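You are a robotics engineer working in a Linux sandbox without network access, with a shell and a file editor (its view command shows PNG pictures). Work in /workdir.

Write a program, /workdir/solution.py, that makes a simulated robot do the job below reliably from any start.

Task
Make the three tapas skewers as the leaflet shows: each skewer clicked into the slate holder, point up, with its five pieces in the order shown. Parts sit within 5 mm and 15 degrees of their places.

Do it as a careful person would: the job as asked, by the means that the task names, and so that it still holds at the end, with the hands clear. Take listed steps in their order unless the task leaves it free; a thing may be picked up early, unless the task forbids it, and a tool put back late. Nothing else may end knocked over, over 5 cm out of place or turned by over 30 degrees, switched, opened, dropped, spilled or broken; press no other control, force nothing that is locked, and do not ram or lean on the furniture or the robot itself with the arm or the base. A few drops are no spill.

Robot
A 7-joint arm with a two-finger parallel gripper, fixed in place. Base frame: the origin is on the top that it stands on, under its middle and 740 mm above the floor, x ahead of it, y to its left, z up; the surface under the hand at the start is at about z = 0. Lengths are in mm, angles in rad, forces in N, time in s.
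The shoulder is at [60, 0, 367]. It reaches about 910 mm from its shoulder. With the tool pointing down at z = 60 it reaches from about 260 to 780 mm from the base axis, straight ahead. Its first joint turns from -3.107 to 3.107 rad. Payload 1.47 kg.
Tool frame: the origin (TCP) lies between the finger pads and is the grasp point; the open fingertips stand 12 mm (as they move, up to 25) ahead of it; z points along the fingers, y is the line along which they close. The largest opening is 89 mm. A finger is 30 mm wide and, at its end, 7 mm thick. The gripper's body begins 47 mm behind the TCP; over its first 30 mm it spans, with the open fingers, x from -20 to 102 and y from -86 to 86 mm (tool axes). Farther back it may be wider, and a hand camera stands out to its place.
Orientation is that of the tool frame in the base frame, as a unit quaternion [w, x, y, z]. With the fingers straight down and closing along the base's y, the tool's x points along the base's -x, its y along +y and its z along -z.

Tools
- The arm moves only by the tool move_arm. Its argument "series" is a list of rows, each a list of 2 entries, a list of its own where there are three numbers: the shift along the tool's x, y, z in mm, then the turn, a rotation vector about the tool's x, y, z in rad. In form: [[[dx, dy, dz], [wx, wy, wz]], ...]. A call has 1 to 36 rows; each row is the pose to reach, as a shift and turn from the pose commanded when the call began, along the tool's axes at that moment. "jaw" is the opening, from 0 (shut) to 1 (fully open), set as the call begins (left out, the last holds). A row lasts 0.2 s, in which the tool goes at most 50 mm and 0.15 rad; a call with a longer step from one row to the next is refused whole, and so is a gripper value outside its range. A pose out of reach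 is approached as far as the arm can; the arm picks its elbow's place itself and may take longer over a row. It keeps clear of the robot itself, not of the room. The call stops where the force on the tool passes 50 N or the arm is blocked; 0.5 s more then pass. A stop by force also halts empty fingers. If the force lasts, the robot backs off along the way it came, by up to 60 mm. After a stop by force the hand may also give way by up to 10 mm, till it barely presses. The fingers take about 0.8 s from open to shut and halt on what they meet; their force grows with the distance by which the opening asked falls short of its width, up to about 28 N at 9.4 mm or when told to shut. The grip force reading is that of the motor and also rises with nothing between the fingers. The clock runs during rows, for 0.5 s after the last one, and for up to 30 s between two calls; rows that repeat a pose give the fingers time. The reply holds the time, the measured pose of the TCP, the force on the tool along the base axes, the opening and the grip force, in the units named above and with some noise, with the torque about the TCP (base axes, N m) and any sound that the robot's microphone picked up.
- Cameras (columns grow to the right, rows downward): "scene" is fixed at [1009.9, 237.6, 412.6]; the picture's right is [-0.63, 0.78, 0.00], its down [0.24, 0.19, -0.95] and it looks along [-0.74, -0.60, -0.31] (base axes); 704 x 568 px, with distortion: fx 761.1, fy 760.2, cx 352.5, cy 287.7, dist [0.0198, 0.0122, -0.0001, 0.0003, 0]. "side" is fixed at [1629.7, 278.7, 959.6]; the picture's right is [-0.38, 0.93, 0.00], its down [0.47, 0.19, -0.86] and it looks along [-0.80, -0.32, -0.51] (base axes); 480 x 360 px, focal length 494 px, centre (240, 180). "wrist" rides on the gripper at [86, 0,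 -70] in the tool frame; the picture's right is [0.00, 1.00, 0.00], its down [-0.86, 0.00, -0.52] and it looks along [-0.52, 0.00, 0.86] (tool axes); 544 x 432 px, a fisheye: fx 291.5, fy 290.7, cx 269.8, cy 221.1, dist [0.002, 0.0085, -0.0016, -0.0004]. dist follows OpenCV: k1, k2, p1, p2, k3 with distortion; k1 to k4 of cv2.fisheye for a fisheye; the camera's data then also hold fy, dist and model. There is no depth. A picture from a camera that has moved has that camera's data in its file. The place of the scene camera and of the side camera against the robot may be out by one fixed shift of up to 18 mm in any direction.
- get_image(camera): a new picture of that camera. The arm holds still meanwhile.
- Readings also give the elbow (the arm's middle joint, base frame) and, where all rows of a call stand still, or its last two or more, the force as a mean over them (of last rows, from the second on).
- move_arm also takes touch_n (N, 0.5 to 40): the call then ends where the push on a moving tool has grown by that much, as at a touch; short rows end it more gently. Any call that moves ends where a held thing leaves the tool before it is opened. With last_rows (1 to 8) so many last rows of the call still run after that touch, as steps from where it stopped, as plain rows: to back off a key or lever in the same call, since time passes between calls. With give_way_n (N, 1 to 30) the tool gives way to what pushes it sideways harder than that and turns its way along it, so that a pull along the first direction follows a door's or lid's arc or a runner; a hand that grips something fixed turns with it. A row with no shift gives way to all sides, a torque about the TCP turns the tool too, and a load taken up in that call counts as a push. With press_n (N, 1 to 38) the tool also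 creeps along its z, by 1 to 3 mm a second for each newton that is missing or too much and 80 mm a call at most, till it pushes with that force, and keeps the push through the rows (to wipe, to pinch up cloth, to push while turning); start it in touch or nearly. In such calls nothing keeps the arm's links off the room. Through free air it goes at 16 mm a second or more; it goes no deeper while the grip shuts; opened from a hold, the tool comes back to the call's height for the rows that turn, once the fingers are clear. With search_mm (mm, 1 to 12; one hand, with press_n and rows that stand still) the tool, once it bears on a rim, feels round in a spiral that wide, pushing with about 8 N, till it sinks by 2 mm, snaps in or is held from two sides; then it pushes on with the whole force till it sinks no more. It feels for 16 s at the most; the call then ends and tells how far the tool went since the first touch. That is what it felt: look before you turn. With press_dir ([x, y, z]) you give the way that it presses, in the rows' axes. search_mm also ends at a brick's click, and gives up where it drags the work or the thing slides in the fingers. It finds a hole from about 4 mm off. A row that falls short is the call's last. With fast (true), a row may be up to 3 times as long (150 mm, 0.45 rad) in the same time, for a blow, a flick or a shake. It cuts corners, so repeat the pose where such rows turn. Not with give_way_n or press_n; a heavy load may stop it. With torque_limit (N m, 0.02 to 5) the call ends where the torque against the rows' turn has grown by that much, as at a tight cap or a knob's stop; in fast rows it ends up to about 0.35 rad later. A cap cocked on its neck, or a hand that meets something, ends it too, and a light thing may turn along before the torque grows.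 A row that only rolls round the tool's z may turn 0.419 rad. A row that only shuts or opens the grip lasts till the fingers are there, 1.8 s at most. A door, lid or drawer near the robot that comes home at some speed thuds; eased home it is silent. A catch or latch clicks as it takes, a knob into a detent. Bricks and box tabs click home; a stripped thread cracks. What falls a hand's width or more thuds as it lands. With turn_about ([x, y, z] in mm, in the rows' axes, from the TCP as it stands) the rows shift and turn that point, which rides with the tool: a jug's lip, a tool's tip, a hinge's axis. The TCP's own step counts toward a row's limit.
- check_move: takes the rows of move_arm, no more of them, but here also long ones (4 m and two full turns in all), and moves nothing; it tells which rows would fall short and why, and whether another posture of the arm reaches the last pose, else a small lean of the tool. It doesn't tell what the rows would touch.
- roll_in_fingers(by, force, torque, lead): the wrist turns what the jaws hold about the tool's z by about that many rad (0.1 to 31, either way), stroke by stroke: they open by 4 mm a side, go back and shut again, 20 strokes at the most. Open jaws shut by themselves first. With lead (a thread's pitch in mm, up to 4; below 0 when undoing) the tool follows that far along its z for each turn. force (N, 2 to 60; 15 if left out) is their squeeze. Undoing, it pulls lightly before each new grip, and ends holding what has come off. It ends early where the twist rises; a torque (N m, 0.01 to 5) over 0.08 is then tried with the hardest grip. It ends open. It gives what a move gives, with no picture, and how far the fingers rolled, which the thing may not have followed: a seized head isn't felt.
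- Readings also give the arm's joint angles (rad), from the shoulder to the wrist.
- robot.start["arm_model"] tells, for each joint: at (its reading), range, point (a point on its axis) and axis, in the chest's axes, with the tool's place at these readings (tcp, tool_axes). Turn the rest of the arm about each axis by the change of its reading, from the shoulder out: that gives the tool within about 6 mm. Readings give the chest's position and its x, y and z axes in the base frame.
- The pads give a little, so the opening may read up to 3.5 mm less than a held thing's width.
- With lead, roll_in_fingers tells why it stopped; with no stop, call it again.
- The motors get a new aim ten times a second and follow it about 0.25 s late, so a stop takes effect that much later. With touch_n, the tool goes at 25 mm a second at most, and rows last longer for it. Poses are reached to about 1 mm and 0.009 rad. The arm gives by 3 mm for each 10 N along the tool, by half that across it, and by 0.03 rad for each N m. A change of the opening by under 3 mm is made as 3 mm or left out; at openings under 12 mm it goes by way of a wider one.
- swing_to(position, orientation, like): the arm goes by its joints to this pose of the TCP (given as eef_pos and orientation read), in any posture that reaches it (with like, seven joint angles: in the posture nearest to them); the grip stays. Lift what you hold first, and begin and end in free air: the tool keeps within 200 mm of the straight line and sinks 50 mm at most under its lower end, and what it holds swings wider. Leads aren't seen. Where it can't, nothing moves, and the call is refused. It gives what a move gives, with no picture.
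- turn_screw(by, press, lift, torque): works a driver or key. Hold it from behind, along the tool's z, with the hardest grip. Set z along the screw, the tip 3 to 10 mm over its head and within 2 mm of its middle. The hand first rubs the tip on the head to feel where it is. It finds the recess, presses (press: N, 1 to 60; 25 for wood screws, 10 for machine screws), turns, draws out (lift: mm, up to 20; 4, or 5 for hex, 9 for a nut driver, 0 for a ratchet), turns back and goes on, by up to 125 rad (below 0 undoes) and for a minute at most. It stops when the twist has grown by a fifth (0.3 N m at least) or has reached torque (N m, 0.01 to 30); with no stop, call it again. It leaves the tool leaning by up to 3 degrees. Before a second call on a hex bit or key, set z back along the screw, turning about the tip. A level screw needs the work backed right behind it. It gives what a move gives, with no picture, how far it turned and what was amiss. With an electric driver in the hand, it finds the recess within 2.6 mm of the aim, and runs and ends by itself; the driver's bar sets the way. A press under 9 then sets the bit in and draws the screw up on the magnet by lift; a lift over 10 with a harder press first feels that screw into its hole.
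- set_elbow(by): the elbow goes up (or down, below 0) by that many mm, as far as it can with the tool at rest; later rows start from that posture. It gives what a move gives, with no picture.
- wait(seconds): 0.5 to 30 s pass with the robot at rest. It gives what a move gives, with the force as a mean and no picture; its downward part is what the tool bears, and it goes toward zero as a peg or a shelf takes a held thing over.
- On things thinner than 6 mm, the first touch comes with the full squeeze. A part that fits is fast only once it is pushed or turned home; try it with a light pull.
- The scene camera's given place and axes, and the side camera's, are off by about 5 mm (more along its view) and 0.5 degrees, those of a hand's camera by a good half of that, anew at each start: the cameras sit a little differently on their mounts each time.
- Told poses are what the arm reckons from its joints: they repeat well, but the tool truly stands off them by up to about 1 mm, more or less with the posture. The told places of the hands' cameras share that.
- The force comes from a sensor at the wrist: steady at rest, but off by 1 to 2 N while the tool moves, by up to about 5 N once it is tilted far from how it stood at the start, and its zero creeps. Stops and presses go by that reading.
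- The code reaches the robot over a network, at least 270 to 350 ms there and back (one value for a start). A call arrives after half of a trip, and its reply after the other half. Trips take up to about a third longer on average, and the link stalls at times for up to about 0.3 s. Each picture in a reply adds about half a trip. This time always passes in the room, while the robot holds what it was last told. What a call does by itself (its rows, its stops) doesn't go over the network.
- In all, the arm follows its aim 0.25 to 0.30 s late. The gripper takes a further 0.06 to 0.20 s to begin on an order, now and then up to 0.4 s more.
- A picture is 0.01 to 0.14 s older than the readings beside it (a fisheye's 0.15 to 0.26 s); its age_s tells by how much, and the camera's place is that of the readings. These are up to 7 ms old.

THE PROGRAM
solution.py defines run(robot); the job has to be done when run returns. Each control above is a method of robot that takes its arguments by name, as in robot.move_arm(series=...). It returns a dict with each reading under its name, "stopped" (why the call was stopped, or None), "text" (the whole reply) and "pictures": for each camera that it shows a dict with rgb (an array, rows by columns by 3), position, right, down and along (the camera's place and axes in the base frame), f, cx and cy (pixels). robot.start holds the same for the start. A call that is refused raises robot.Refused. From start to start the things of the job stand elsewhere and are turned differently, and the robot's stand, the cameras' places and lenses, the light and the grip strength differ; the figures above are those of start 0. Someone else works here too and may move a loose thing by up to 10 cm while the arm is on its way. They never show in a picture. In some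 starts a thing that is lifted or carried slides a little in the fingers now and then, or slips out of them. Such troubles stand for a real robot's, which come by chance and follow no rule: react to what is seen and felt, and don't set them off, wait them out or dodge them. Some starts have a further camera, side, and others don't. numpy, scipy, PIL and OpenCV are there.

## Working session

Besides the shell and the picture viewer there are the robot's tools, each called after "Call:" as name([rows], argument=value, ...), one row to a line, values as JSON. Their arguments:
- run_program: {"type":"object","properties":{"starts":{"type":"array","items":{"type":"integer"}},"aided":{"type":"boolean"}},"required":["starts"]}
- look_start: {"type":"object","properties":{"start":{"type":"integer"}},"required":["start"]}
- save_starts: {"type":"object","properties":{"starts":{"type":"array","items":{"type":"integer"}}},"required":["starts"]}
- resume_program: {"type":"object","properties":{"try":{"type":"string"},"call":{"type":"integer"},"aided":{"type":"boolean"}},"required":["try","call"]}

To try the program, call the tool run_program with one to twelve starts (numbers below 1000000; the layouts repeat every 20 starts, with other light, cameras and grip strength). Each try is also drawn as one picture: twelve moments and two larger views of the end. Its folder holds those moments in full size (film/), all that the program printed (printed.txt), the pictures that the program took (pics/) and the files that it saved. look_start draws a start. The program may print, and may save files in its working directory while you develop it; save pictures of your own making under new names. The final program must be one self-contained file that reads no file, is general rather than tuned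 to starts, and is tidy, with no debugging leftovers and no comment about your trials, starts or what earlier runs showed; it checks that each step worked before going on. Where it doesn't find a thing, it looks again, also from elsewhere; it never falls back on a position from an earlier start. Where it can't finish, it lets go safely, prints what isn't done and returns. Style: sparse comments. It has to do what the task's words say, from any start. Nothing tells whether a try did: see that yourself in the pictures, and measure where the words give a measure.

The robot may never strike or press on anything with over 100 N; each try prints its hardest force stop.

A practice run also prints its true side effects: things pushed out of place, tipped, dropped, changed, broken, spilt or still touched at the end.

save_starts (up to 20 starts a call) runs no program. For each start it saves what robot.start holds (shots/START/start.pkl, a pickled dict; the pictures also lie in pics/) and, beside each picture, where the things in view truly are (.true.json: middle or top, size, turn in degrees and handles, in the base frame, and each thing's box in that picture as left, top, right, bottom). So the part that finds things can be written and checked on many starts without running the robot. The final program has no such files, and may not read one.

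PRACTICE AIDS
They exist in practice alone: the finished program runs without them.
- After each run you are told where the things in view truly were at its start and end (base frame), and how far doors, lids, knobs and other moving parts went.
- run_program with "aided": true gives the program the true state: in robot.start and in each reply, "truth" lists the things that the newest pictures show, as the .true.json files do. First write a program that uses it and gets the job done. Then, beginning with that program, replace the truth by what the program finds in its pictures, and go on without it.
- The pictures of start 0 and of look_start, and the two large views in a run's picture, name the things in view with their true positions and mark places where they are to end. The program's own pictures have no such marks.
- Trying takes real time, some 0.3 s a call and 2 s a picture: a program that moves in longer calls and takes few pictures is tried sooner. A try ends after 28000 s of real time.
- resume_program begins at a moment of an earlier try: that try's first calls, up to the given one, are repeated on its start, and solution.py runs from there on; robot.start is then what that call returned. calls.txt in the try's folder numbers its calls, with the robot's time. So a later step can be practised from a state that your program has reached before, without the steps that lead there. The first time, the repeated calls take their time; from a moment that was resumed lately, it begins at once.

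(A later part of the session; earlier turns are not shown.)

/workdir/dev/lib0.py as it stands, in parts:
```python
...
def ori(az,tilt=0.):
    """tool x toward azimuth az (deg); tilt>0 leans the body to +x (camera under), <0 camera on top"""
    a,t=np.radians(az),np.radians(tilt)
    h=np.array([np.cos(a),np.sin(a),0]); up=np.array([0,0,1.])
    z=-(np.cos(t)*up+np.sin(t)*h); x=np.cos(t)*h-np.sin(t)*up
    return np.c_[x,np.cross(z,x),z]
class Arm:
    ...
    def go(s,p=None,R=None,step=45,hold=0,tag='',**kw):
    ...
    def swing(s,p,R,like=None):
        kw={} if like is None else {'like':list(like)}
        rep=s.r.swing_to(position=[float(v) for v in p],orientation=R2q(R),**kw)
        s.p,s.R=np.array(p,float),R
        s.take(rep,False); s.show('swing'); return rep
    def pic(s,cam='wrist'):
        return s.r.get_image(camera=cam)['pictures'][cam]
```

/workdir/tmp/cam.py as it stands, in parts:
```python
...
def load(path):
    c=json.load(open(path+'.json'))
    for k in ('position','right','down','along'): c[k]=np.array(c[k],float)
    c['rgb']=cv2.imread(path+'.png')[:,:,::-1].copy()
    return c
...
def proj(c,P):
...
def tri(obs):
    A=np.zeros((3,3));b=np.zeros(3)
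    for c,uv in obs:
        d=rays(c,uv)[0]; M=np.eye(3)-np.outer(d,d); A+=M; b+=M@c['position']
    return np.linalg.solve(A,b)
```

View /workdir/tmp/a.png

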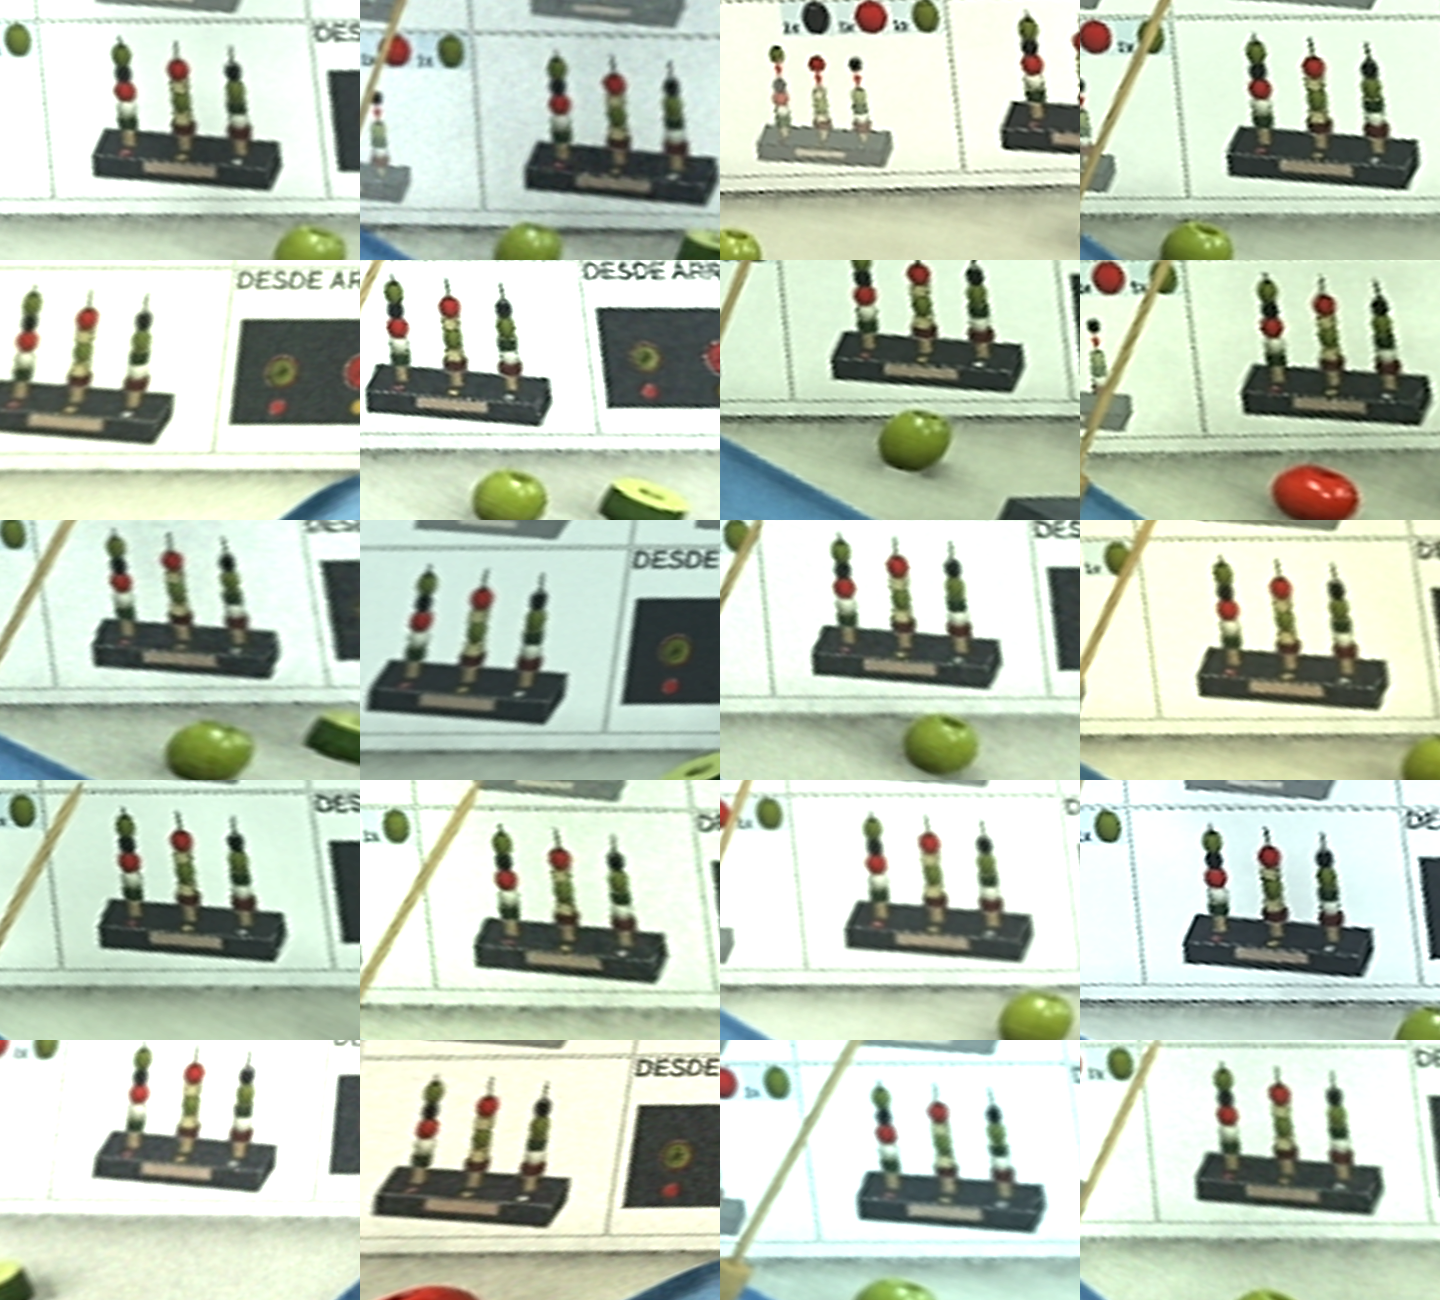

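View /workdir/tmp/b.png

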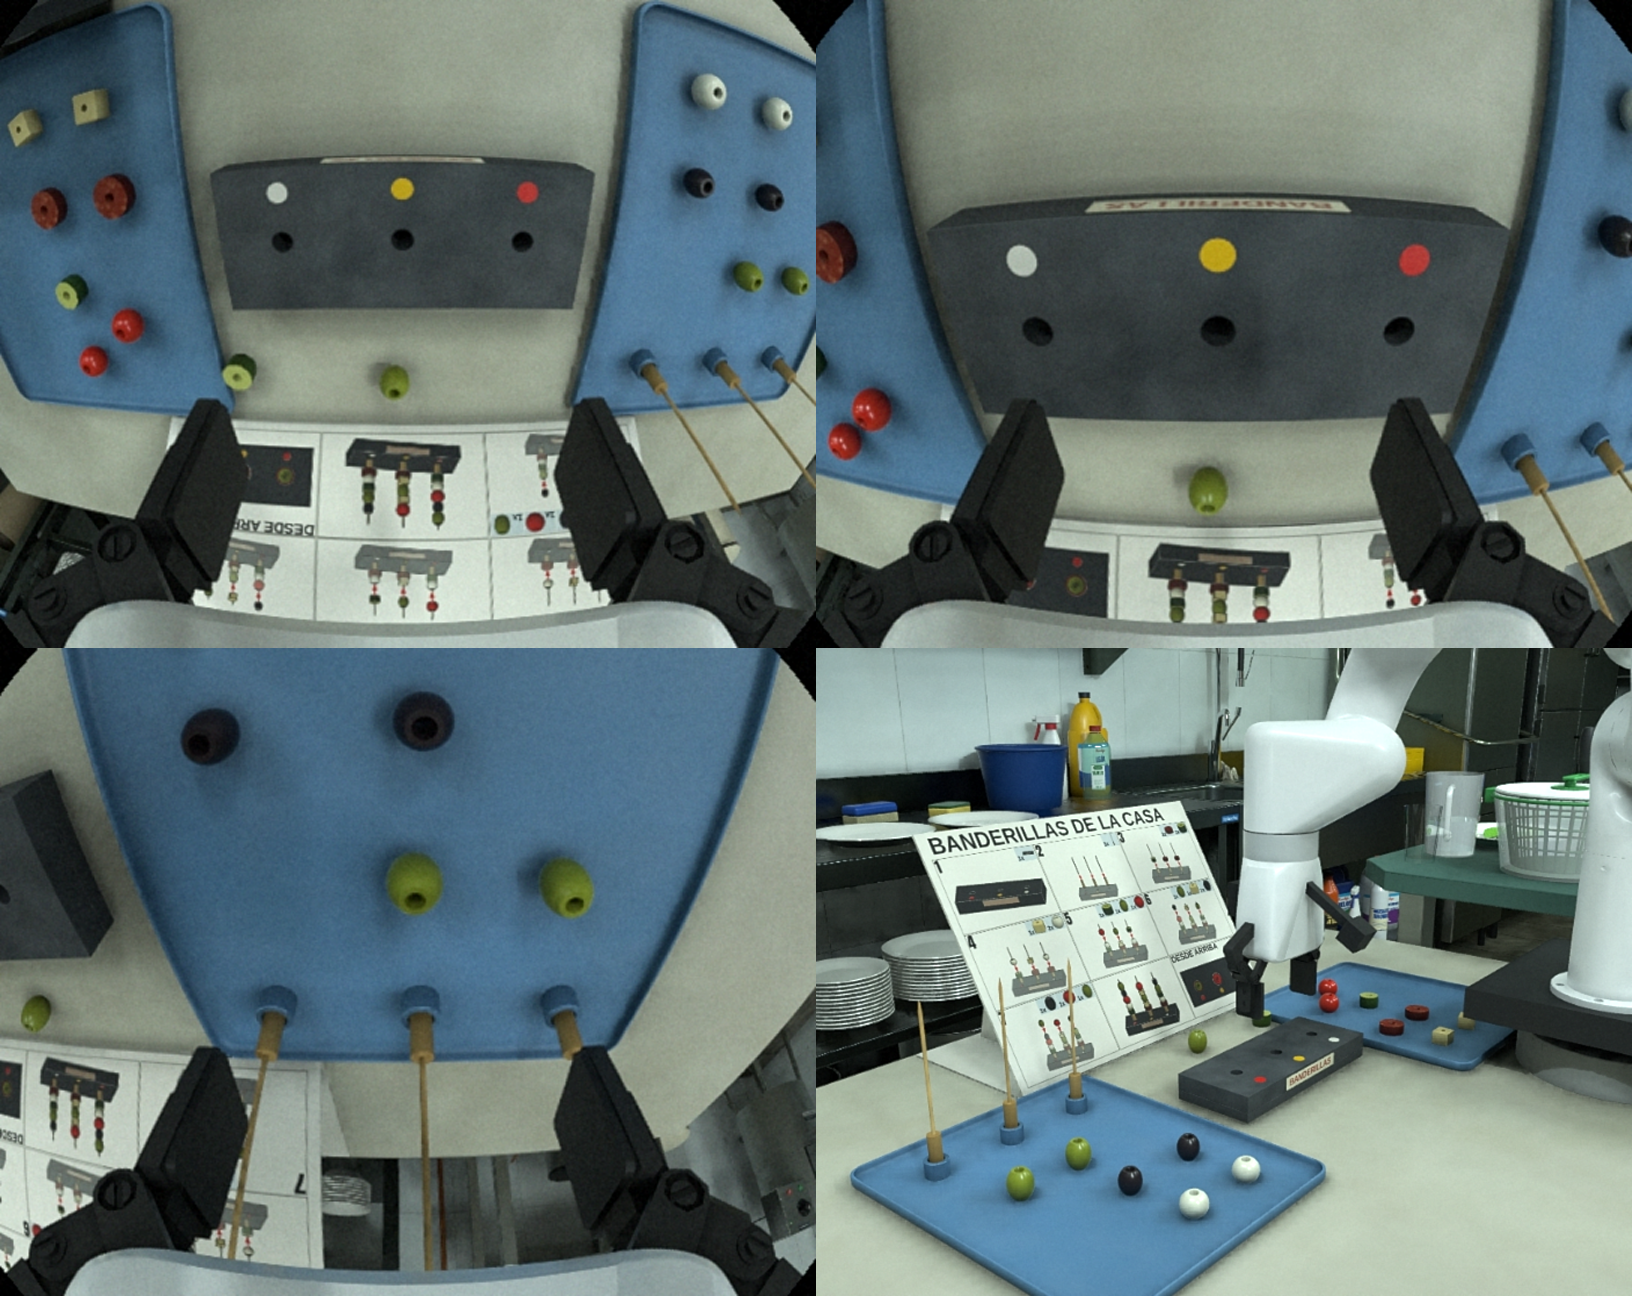

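```bash
cd /workdir; cat > dev/e2.py <<'E'
def run(robot):
    a=Arm(robot)
    c=robot.start['pictures']['scene']
    az=np.degrees(np.arctan2(c['right'][1],c['right'][0]))
    p=c['position']+c['along']*520*np.array([1,1,0])/0.95; p[2]=130
    p=np.array([620,-60,130.])
    a.swing([600,-70,260],ori(az,0),like=[-0.1,0.4,0,1.8,0,1.0,-2.3])
    a.go(p,jaw=1.0); a.pic('scene')
    a.go(jaw=0.3,hold=4); a.pic('scene'); a.pic()
    a.go(jaw=0.0,hold=4); a.pic('scene'); a.pic()
    a.go(R=ori(az-90)); a.pic('scene')
    a.go(jaw=0.3,hold=4); a.pic('scene')
    a.go(jaw=0.55,hold=4); a.pic('scene'); a.pic()
    a.go(jaw=1.0,hold=4); a.pic('scene')
    a.go([555,-200,200],ori(90,30)); a.pic()
    a.go([555,-290,140],ori(90,50)); a.pic()
    a.go([515,-290,140],ori(90,50)); a.pic()
    a.go([555,-300,100],ori(90,30)); a.pic()
    a.go([555,-350,80],ori(90,20)) if 0 else None
    a.go([555,-220,250],ori(90,0))
E
cat dev/lib0.py dev/e2.py > solution.py
```

```text
(no output)
```

Call:
run_program(starts=[0])

```text
start 0: the program ran to its end; ended at 37 s after 27 calls; force stops 0; side effects: none; picture: runs/003_start0/film.png
truly, at the start (base frame, mm): slate skewer holder middle [275.0, -280.0, 16.0], turned 180.0 degrees; gherkin chunk middle [148.0, -392.0, 8.0], turned 160.0 degrees; pearl onion middle [471.0, -172.0, 14.0], turned 180.0 degrees; cherry tomato middle [63.0, -345.0, 16.0], turned 139.0 degrees; black olive middle [473.0, -235.0, 15.0], turned 180.0 degrees; green olive middle [269.0, -397.0, 13.0], turned 99.0 degrees; chorizo slice middle [77.0, -245.0, 10.0], turned 180.0 degrees; cheese cube middle [71.0, -180.0, 12.0], turned 180.0 degrees; green olive middle [545.0, -300.0, 17.0], turned -163.0 degrees; cheese cube middle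 [3.0, -180.0, 12.0], turned -163.0 degrees; cherry tomato middle [10.0, -380.0, 16.0], turned -163.0 degrees; chorizo slice middle [9.0, -245.0, 10.0], turned -163.0 degrees; pearl onion middle [539.0, -172.0, 14.0], turned -163.0 degrees; gherkin chunk middle [11.0, -315.0, 12.0], turned -163.0 degrees; green olive middle [609.0, -300.0, 17.0], turned -146.0 degrees; black olive middle [547.0, -235.0, 15.0], turned -163.0 degrees
truly, at the end (base frame, mm): slate skewer holder middle [275.0, -280.0, 16.0], turned 180.0 degrees; gherkin chunk middle [148.0, -392.0, 8.0], turned 160.0 degrees; pearl onion middle [471.0, -172.0, 14.0], turned 180.0 degrees; cherry tomato middle [63.0, -345.0, 16.0], turned 139.0 degrees; black olive middle [473.0, -235.0, 15.0], turned 180.0 degrees; green olive middle [269.0, -397.0, 13.0], turned 99.0 degrees; chorizo slice middle [77.0, -245.0, 10.0], turned 180.0 degrees; cheese cube middle [71.0, -180.0, 12.0], turned 180.0 degrees; green olive middle [545.0, -300.0, 17.0], turned -163.0 degrees; cheese cube middle [3.0, -180.0, 12.0], turned -163.0 degrees; cherry tomato middle [10.0, -380.0, 16.0], turned -163.0 degrees; chorizo slice middle [9.0, -245.0, 10.0], turned -163.0 degrees; pearl onion middle [539.0, -172.0, 14.0], turned -163.0 degrees; gherkin chunk middle [11.0, -315.0, 12.0], turned -163.0 degrees; green olive middle [609.0, -300.0, 17.0], turned -146.0 degrees; black olive middle [547.0, -235.0, 15.0], turned -163.0 degrees
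pen 88.9 0.0 q [-0.136, 0.316, 0.009, 1.834, -0.007, 0.997, -2.374] stop None pics []
go  t 4.2 p [619.9 -59.7 129.9] err [-0.1  0.3 -0.1] [-2.74  3.53  2.09] F [0.1, -0.1, 0.1] T [0.01, 0.01, 0.0] open 88.9 0.1 q [-0.126, 0.579, 0.023, 1.843, -0.024, 0.724, -2.34] stop None pics []
go  t 7.2 p [619.5 -60.2 130.3] err [-0.5 -0.2  0.3] [ 1.8  -0.86  2.09] F [0.2, 0.1, 0.1] T [-0.01, 0.02, 0.01] open 26.8 0.0 q [-0.131, 0.574, 0.026, 1.852, -0.019, 0.714, -2.346] stop None pics []
go  t 10.6 p [619.5 -60.4 130.1] err [-0.5 -0.4  0.1] [ 1.8  -0.86  2.09] F [0.2, -0.1, 0.1] T [0.01, 0.03, 0.01] open 0.0 22.2 q [-0.131, 0.574, 0.026, 1.852, -0.019, 0.714, -2.346] stop None pics []
go  t 15.2 p [620.  -60.2 129.9] err [ 0.  -0.2 -0.1] [-1.22 -2.55  0.85] F [0.2, 0.3, 0.2] T [-0.06, 0.02, 0.01] open 0.0 22.7 q [0.155, 0.597, -0.288, 1.848, 0.239, 0.726, -0.942] stop None pics []
go  t 18.0 p [619.8 -60.2 129.9] err [-0.2 -0.2 -0.1] [-1.22 -2.55  0.85] F [0.2, 0.2, 0.1] T [-0.03, 0.02, 0.0] open 26.8 0.1 q [0.155, 0.595, -0.286, 1.848, 0.239, 0.726, -0.944] stop None pics []
go  t 21.0 p [619.8 -60.2 129.9] err [-0.2 -0.2 -0.1] [-1.22 -2.55  0.85] F [0.1, 0.2, 0.1] T [-0.03, 0.01, 0.0] open 48.9 0.1 q [0.155, 0.595, -0.286, 1.848, 0.239, 0.726, -0.944] stop None pics []
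go  t 24.5 p [619.8 -60.2 129.8] err [-0.2 -0.2 -0.2] [-1.22 -2.55  2.74] F [0.2, 0.2, 0.2] T [-0.03, 0.01, 0.0] open 88.9 0.1 q [0.155, 0.595, -0.286, 1.848, 0.239, 0.726, -0.944] stop None pics []
go  t 27.8 p [ 555.1 -199.4  199.8] err [ 0.1  0.6 -0.2] [ 1.76  1.   -1.73] F [0.2, 0.3, 0.1] T [-0.04, -0.01, -0.02] open 88.9 0.0 q [0.251, 0.377, -0.513, 2.086, -0.538, 0.677, -1.375] stop None pics []
go  t 29.9 p [ 555.4 -290.1  140.1] err [ 0.4 -0.1  0.1] [ 2.32  1.37 -3.76] F [0.9, 1.2, -0.2] T [-0.15, 0.02, -0.09] open 88.9 0.3 q [0.358, 0.749, -0.752, 2.009, -0.855, 0.496, -1.009] stop None pics []
go  t 31.6 p [ 513.8 -289.9  139.4] err [-1.2  0.1 -0.6] [ 2.32 -0.    0.  ] F [0.6, 0.6, 0.5] T [0.0, 0.0, -0.08] open 88.9 0.0 q [0.431, 0.695, -0.84, 2.155, -0.963, 0.428, -0.911] stop None pics []
go  t 33.9 p [ 555.1 -299.9  100. ] err [0.1 0.1 0. ] [-4.07  1.37 -0.37] F [0.7, 0.0, -0.2] T [-0.02, 0.04, -0.05] open 88.9 0.1 q [-0.049, 0.684, -0.429, 1.962, -0.588, 0.412, -1.407] stop None pics []
go  t 36.3 p [ 555.3 -219.5  250.9] err [0.3 0.5 0.9] [-4.24 -1.41  1.41] F [0.2, -0.1, 0.1] T [0.02, 0.03, 0.01] open 88.9 0.1 q [-0.386, 0.312, -0.033, 1.869, 0.009, 0.958, -1.995] stop None pics []
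```

```bash
cd /workdir; ls runs/003_start0/pics/*.png | xargs -n1 basename | tr '\n' ' '; cat > tmp/g.py <<'E'
import sys,glob; sys.path.insert(0,'tmp'); sys.path.insert(0,'dev')
from cam import *
from lib0 import ori
fs=sorted(glob.glob('runs/003_start0/pics/*scene.png'))[1:]
ims=[]
for i,f in enumerate(fs):
    c=load(f[:-4]); az=np.degrees(np.arctan2(c['right'][1],c['right'][0]))
    R=ori(az); S=2.0
    u,v=np.meshgrid(np.arange(-100*S,120*S)/S,np.arange(-230*S,50*S)/S)
    G=np.array([620,-60,130.])+u[...,None]*R[:,0]+v[...,None]*R[:,2]
    m=proj(c,G).astype(np.float32)
    im=cv2.remap(c['rgb'][:,:,::-1],m[...,0],m[...,1],cv2.INTER_CUBIC)
    im=cv2.convertScaleAbs(im,alpha=1.6)
    for a in range(-100,121,20):
        for b in range(-220,51,20):
            cv2.circle(im,(int((a+100)*S),int((b+230)*S)),1 if (a%100 or b%100) else 3,(0,0,255),-1)
    ims.append(im)
ims.append(ims[-1]*0)
cv2.imwrite('tmp/a.png',np.vstack([np.hstack(ims[:4]),np.hstack(ims[4:8])]))
fs=sorted(glob.glob('runs/003_start0/pics/*wrist.png'))[1:]
f=lambda n: cv2.convertScaleAbs(cv2.imread(n),alpha=1.3)
ims=[f(n) for n in (fs[0],fs[2],fs[3],fs[4],fs[5],fs[6])]
cv2.imwrite('tmp/b.png',np.vstack([np.hstack(ims[:3]),np.hstack(ims[3:6])]))
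E
python3 tmp/g.py
```

```text
000_scene.png 000_side.png 000_wrist.png 003_scene.png 005_scene.png 006_wrist.png 008_scene.png 009_wrist.png 011_scene.png 013_scene.png 015_scene.png 016_wrist.png 018_scene.png 020_wrist.png 022_wrist.png 025_wrist.png 027_wrist.png 
```

View /workdir/tmp/a.png

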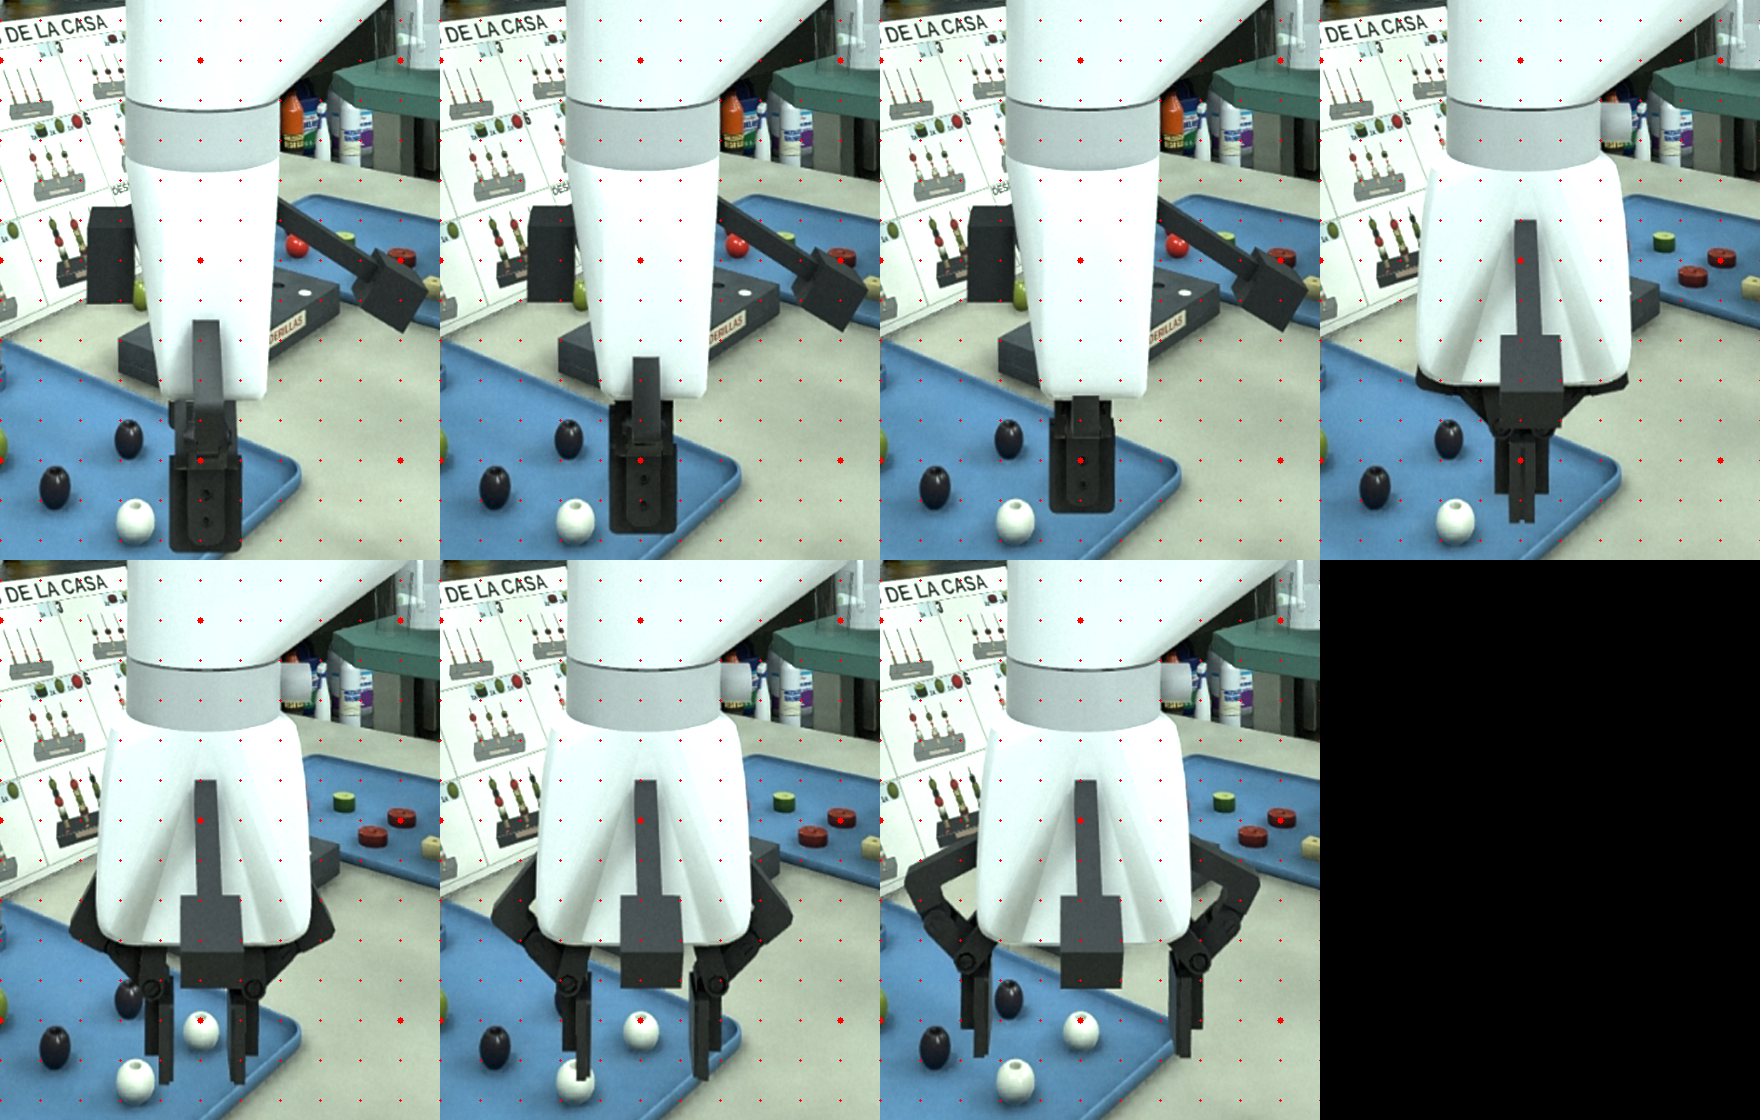

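View /workdir/tmp/b.png

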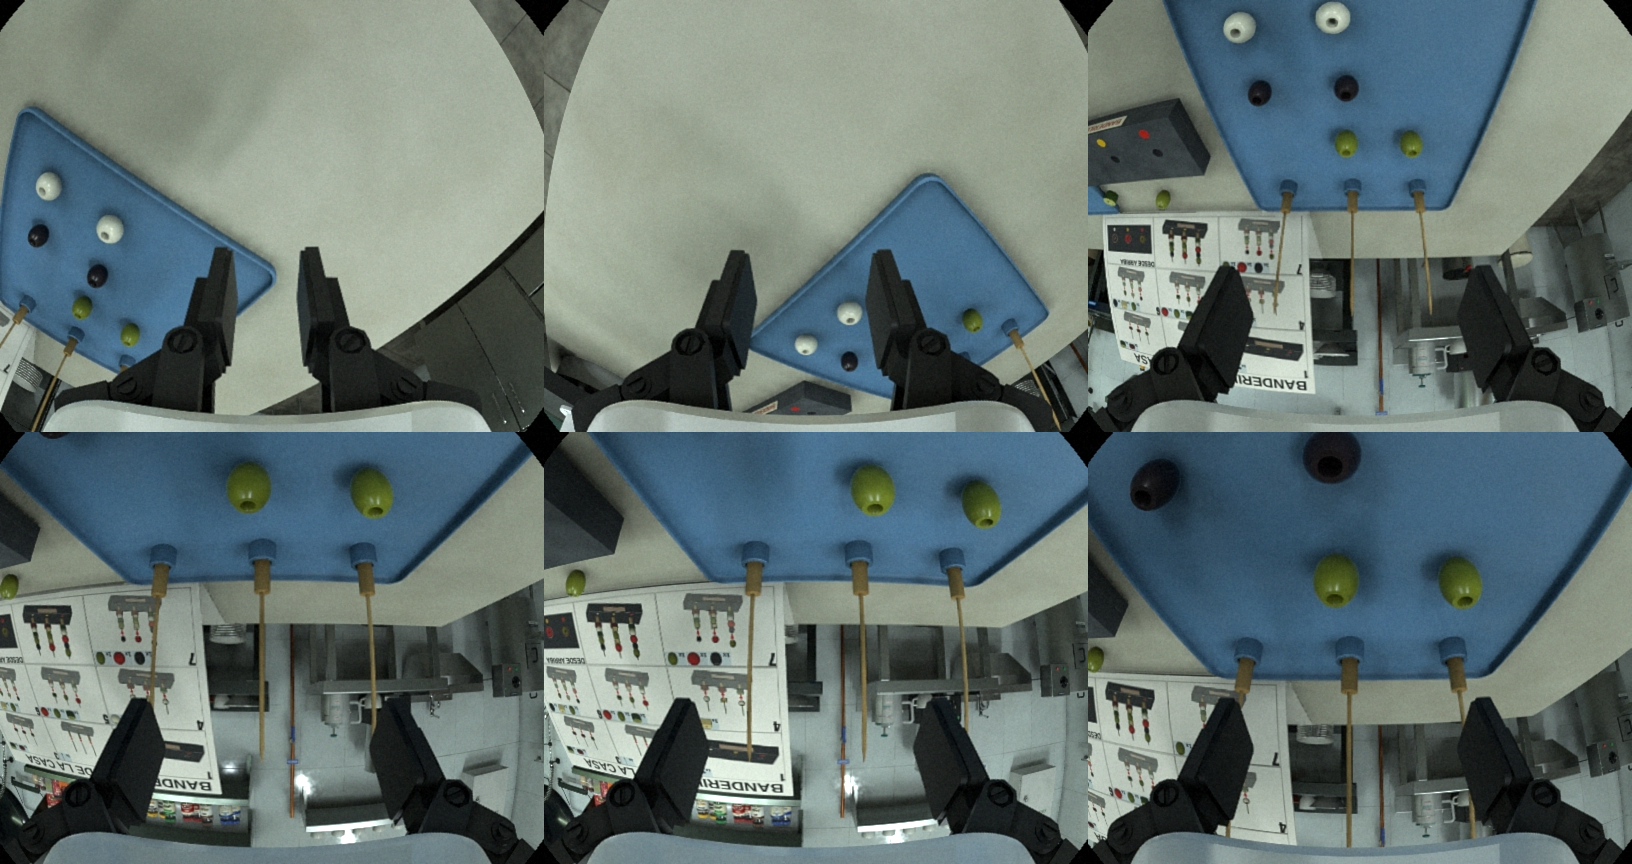

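```bash
cd /workdir; cat > tmp/h.py <<'E'
import sys,glob; sys.path.insert(0,'tmp'); sys.path.insert(0,'dev')
from cam import *
from lib0 import *
ims=[]
def side(c,p,S=5,w=25,z0=-5,z1=195):
    d=p[:2]-c['position'][:2]; d/=np.linalg.norm(d); e=np.array([-d[1],d[0],0])
    u,v=np.meshgrid(np.arange(-w*S,w*S)/S,z1-np.arange(0,(z1-z0)*S)/S)
    G=np.array([p[0],p[1],0])+u[...,None]*e+v[...,None]*[0,0,1]
    m=proj(c,G).astype(np.float32)
    im=cv2.convertScaleAbs(cv2.remap(c['rgb'][:,:,::-1],m[...,0],m[...,1],cv2.INTER_CUBIC),alpha=1.6)
    for z in range(0,z1,10):
        cv2.line(im,(0,(z1-z)*S),(12,(z1-z)*S),(0,0,255),1); cv2.putText(im,str(z),(14,(z1-z)*S+4),0,0.4,(0,0,255))
        for x in (-10,-5,0,5,10): cv2.circle(im,((w+x)*S,(z1-z)*S),1,(0,0,255),-1)
    return im
c1=load('runs/003_start0/pics/022_wrist'); c2=load('runs/003_start0/pics/025_wrist'); c3=load('runs/003_start0/pics/020_wrist'); c4=load('runs/003_start0/pics/027_wrist')
print(tri([(c1,(262,326)),(c2,(319.5,329)),(c3,(264,321))]))
p=np.array([555,-385.,0])
for c in (c1,c2,c3,c4,load('runs/002_start0/pics/039_wrist'),load('runs/003_start0/pics/000_scene')): ims.append(side(c,p))
cv2.imwrite('tmp/a.png',np.hstack(ims))
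E
python3 tmp/h.py
```

```text
[ 549.62 -397.81  166.35]
```

View /workdir/tmp/a.png

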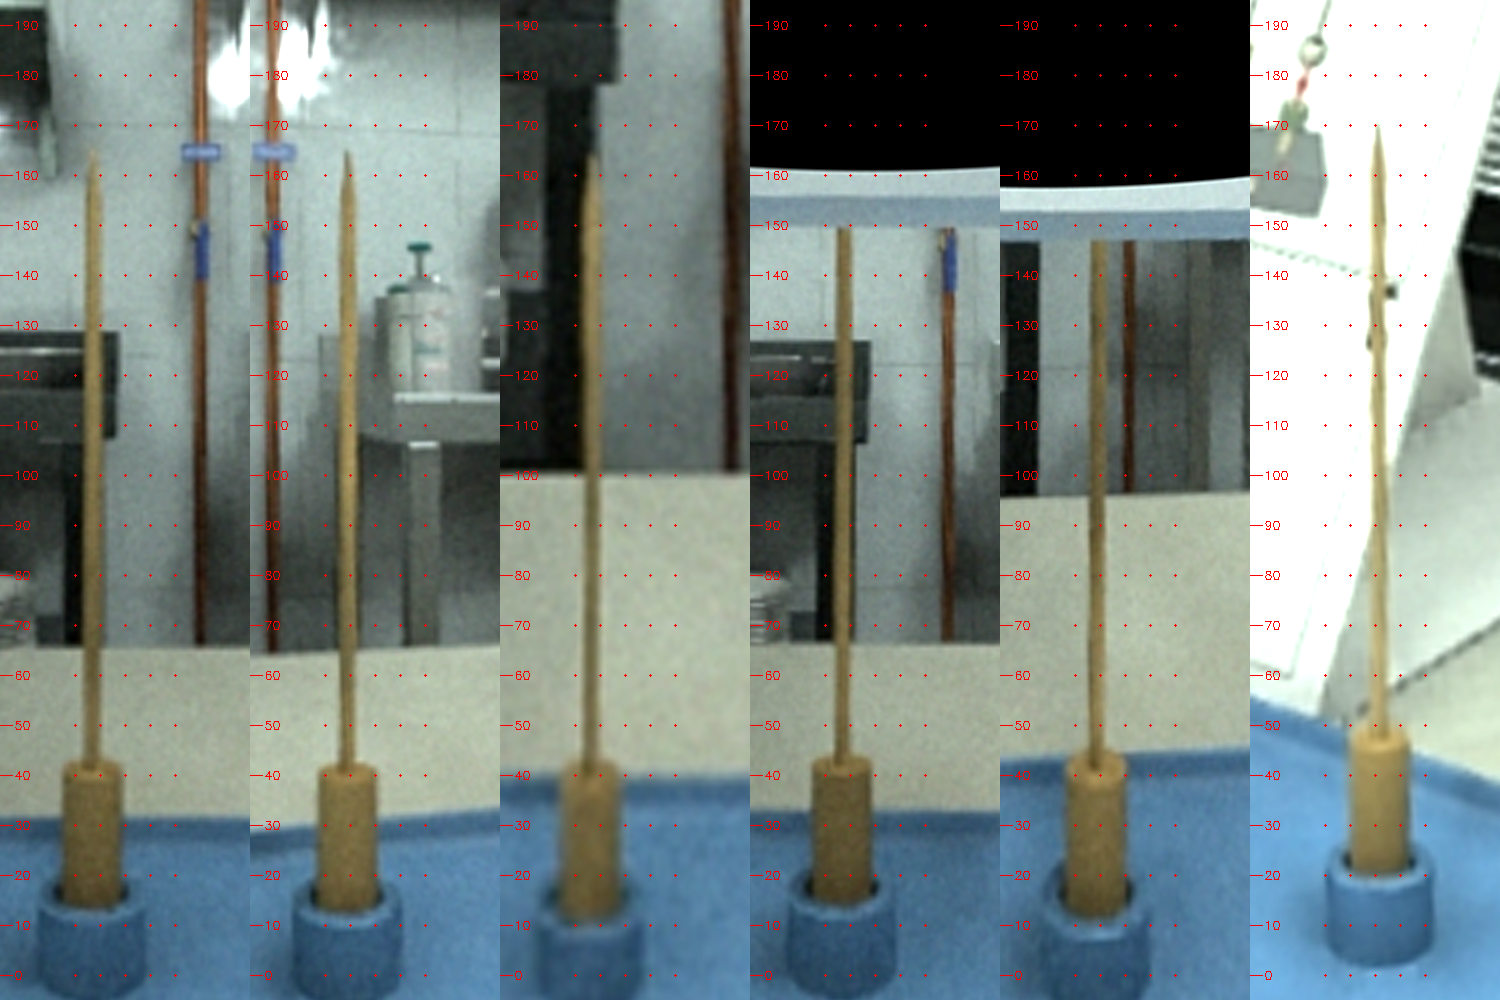

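```bash
cd /workdir; python3 - <<'E'
import cv2, numpy as np
ims=[cv2.resize(cv2.imread(f'shots/{s}/pics/000_wrist.png'),(408,324),interpolation=cv2.INTER_AREA) for s in (1,2,3,4,5,6,8,9,10,11,14,16,17,18,12,15)]
cv2.imwrite('tmp/a.png',np.vstack([np.hstack(ims[i*4:i*4+4]) for i in range(4)]))
E
```

```text
(no output)
```

View /workdir/tmp/a.png

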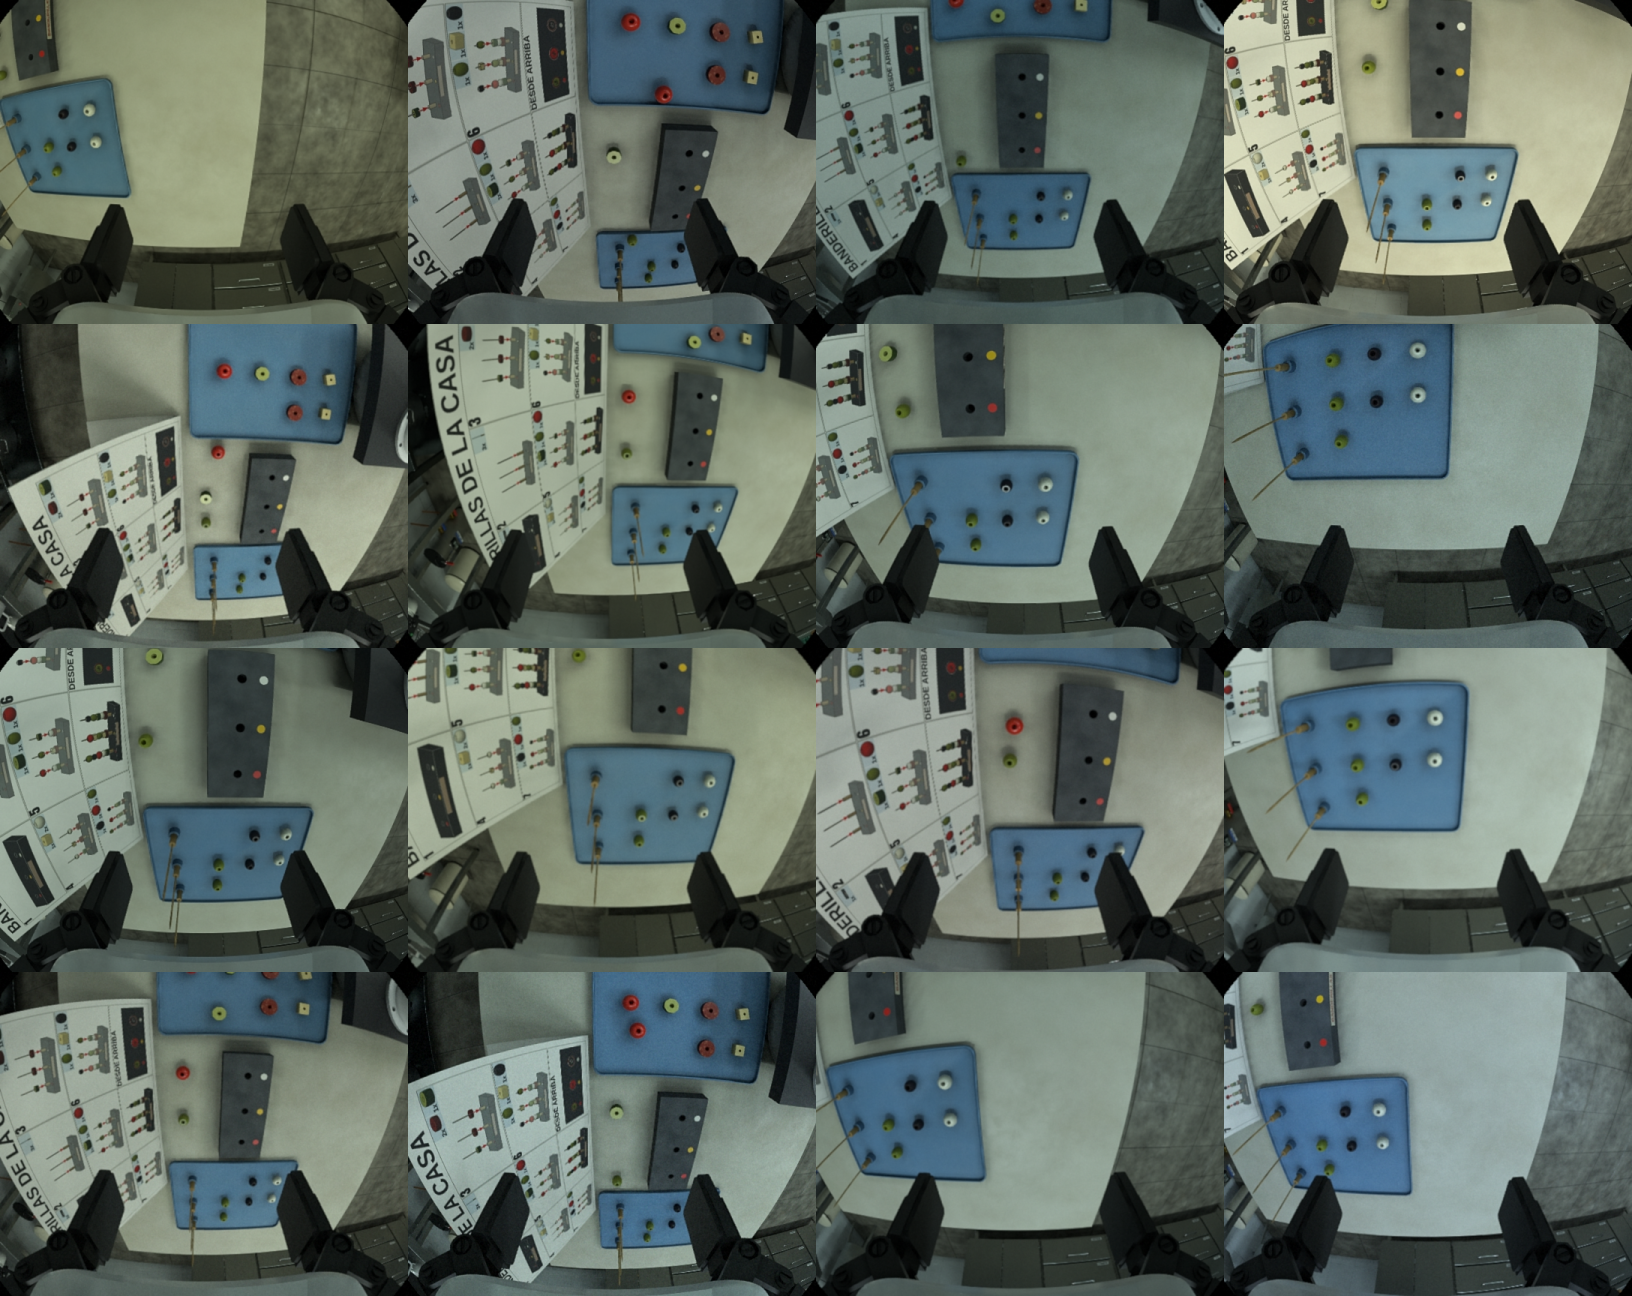

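```bash
cd /workdir; cat > dev/e3.py <<'E'
def campose(a,target,az,tilt,dist):
    R=ori(az,tilt); al=R@np.array([-0.517,0,0.856]); cam=np.array(target)-al*dist
    return cam-R@np.array([86,0,-70.]),R
def run(robot):
    a=Arm(robot)
    h=[np.array(t['centre']) for t in robot.start['truth'] if 'slate' in t['name']][0]+[0,15,16]
    p,R=campose(a,h,90,-30,400)
    aza=np.arctan2(p[1],p[0]-60)
    a.swing(p+[0,0,30],R,like=[aza,0,0,2.0,0,1.5,-2.4]); a.pic()
    for az,t,d in ((90,-40,200),(90,-10,200),(90,25,220),(45,-30,220),(0,-30,220),(0,0,220),(-45,-30,220),(-90,-20,240),(-135,-30,240)):
        p,R=campose(a,h,az,t,d)
        a.go(p,R,hold=2); a.pic()
    for az in (-60,20,90): a.go(h+[0,0,250],ori(az,-30))
    for tg in ([-220,0,0],[260,0,0]):
        p,R=campose(a,h+tg,60 if tg[0]<0 else 90,-30,330); a.go(p,R,hold=1); a.pic()
    p,R=campose(a,h+[-100,100,0],60,-30,330); a.go(p,R,hold=1); a.pic()
E
cat dev/lib0.py dev/e3.py > solution.py
```

```text
(no output)
```

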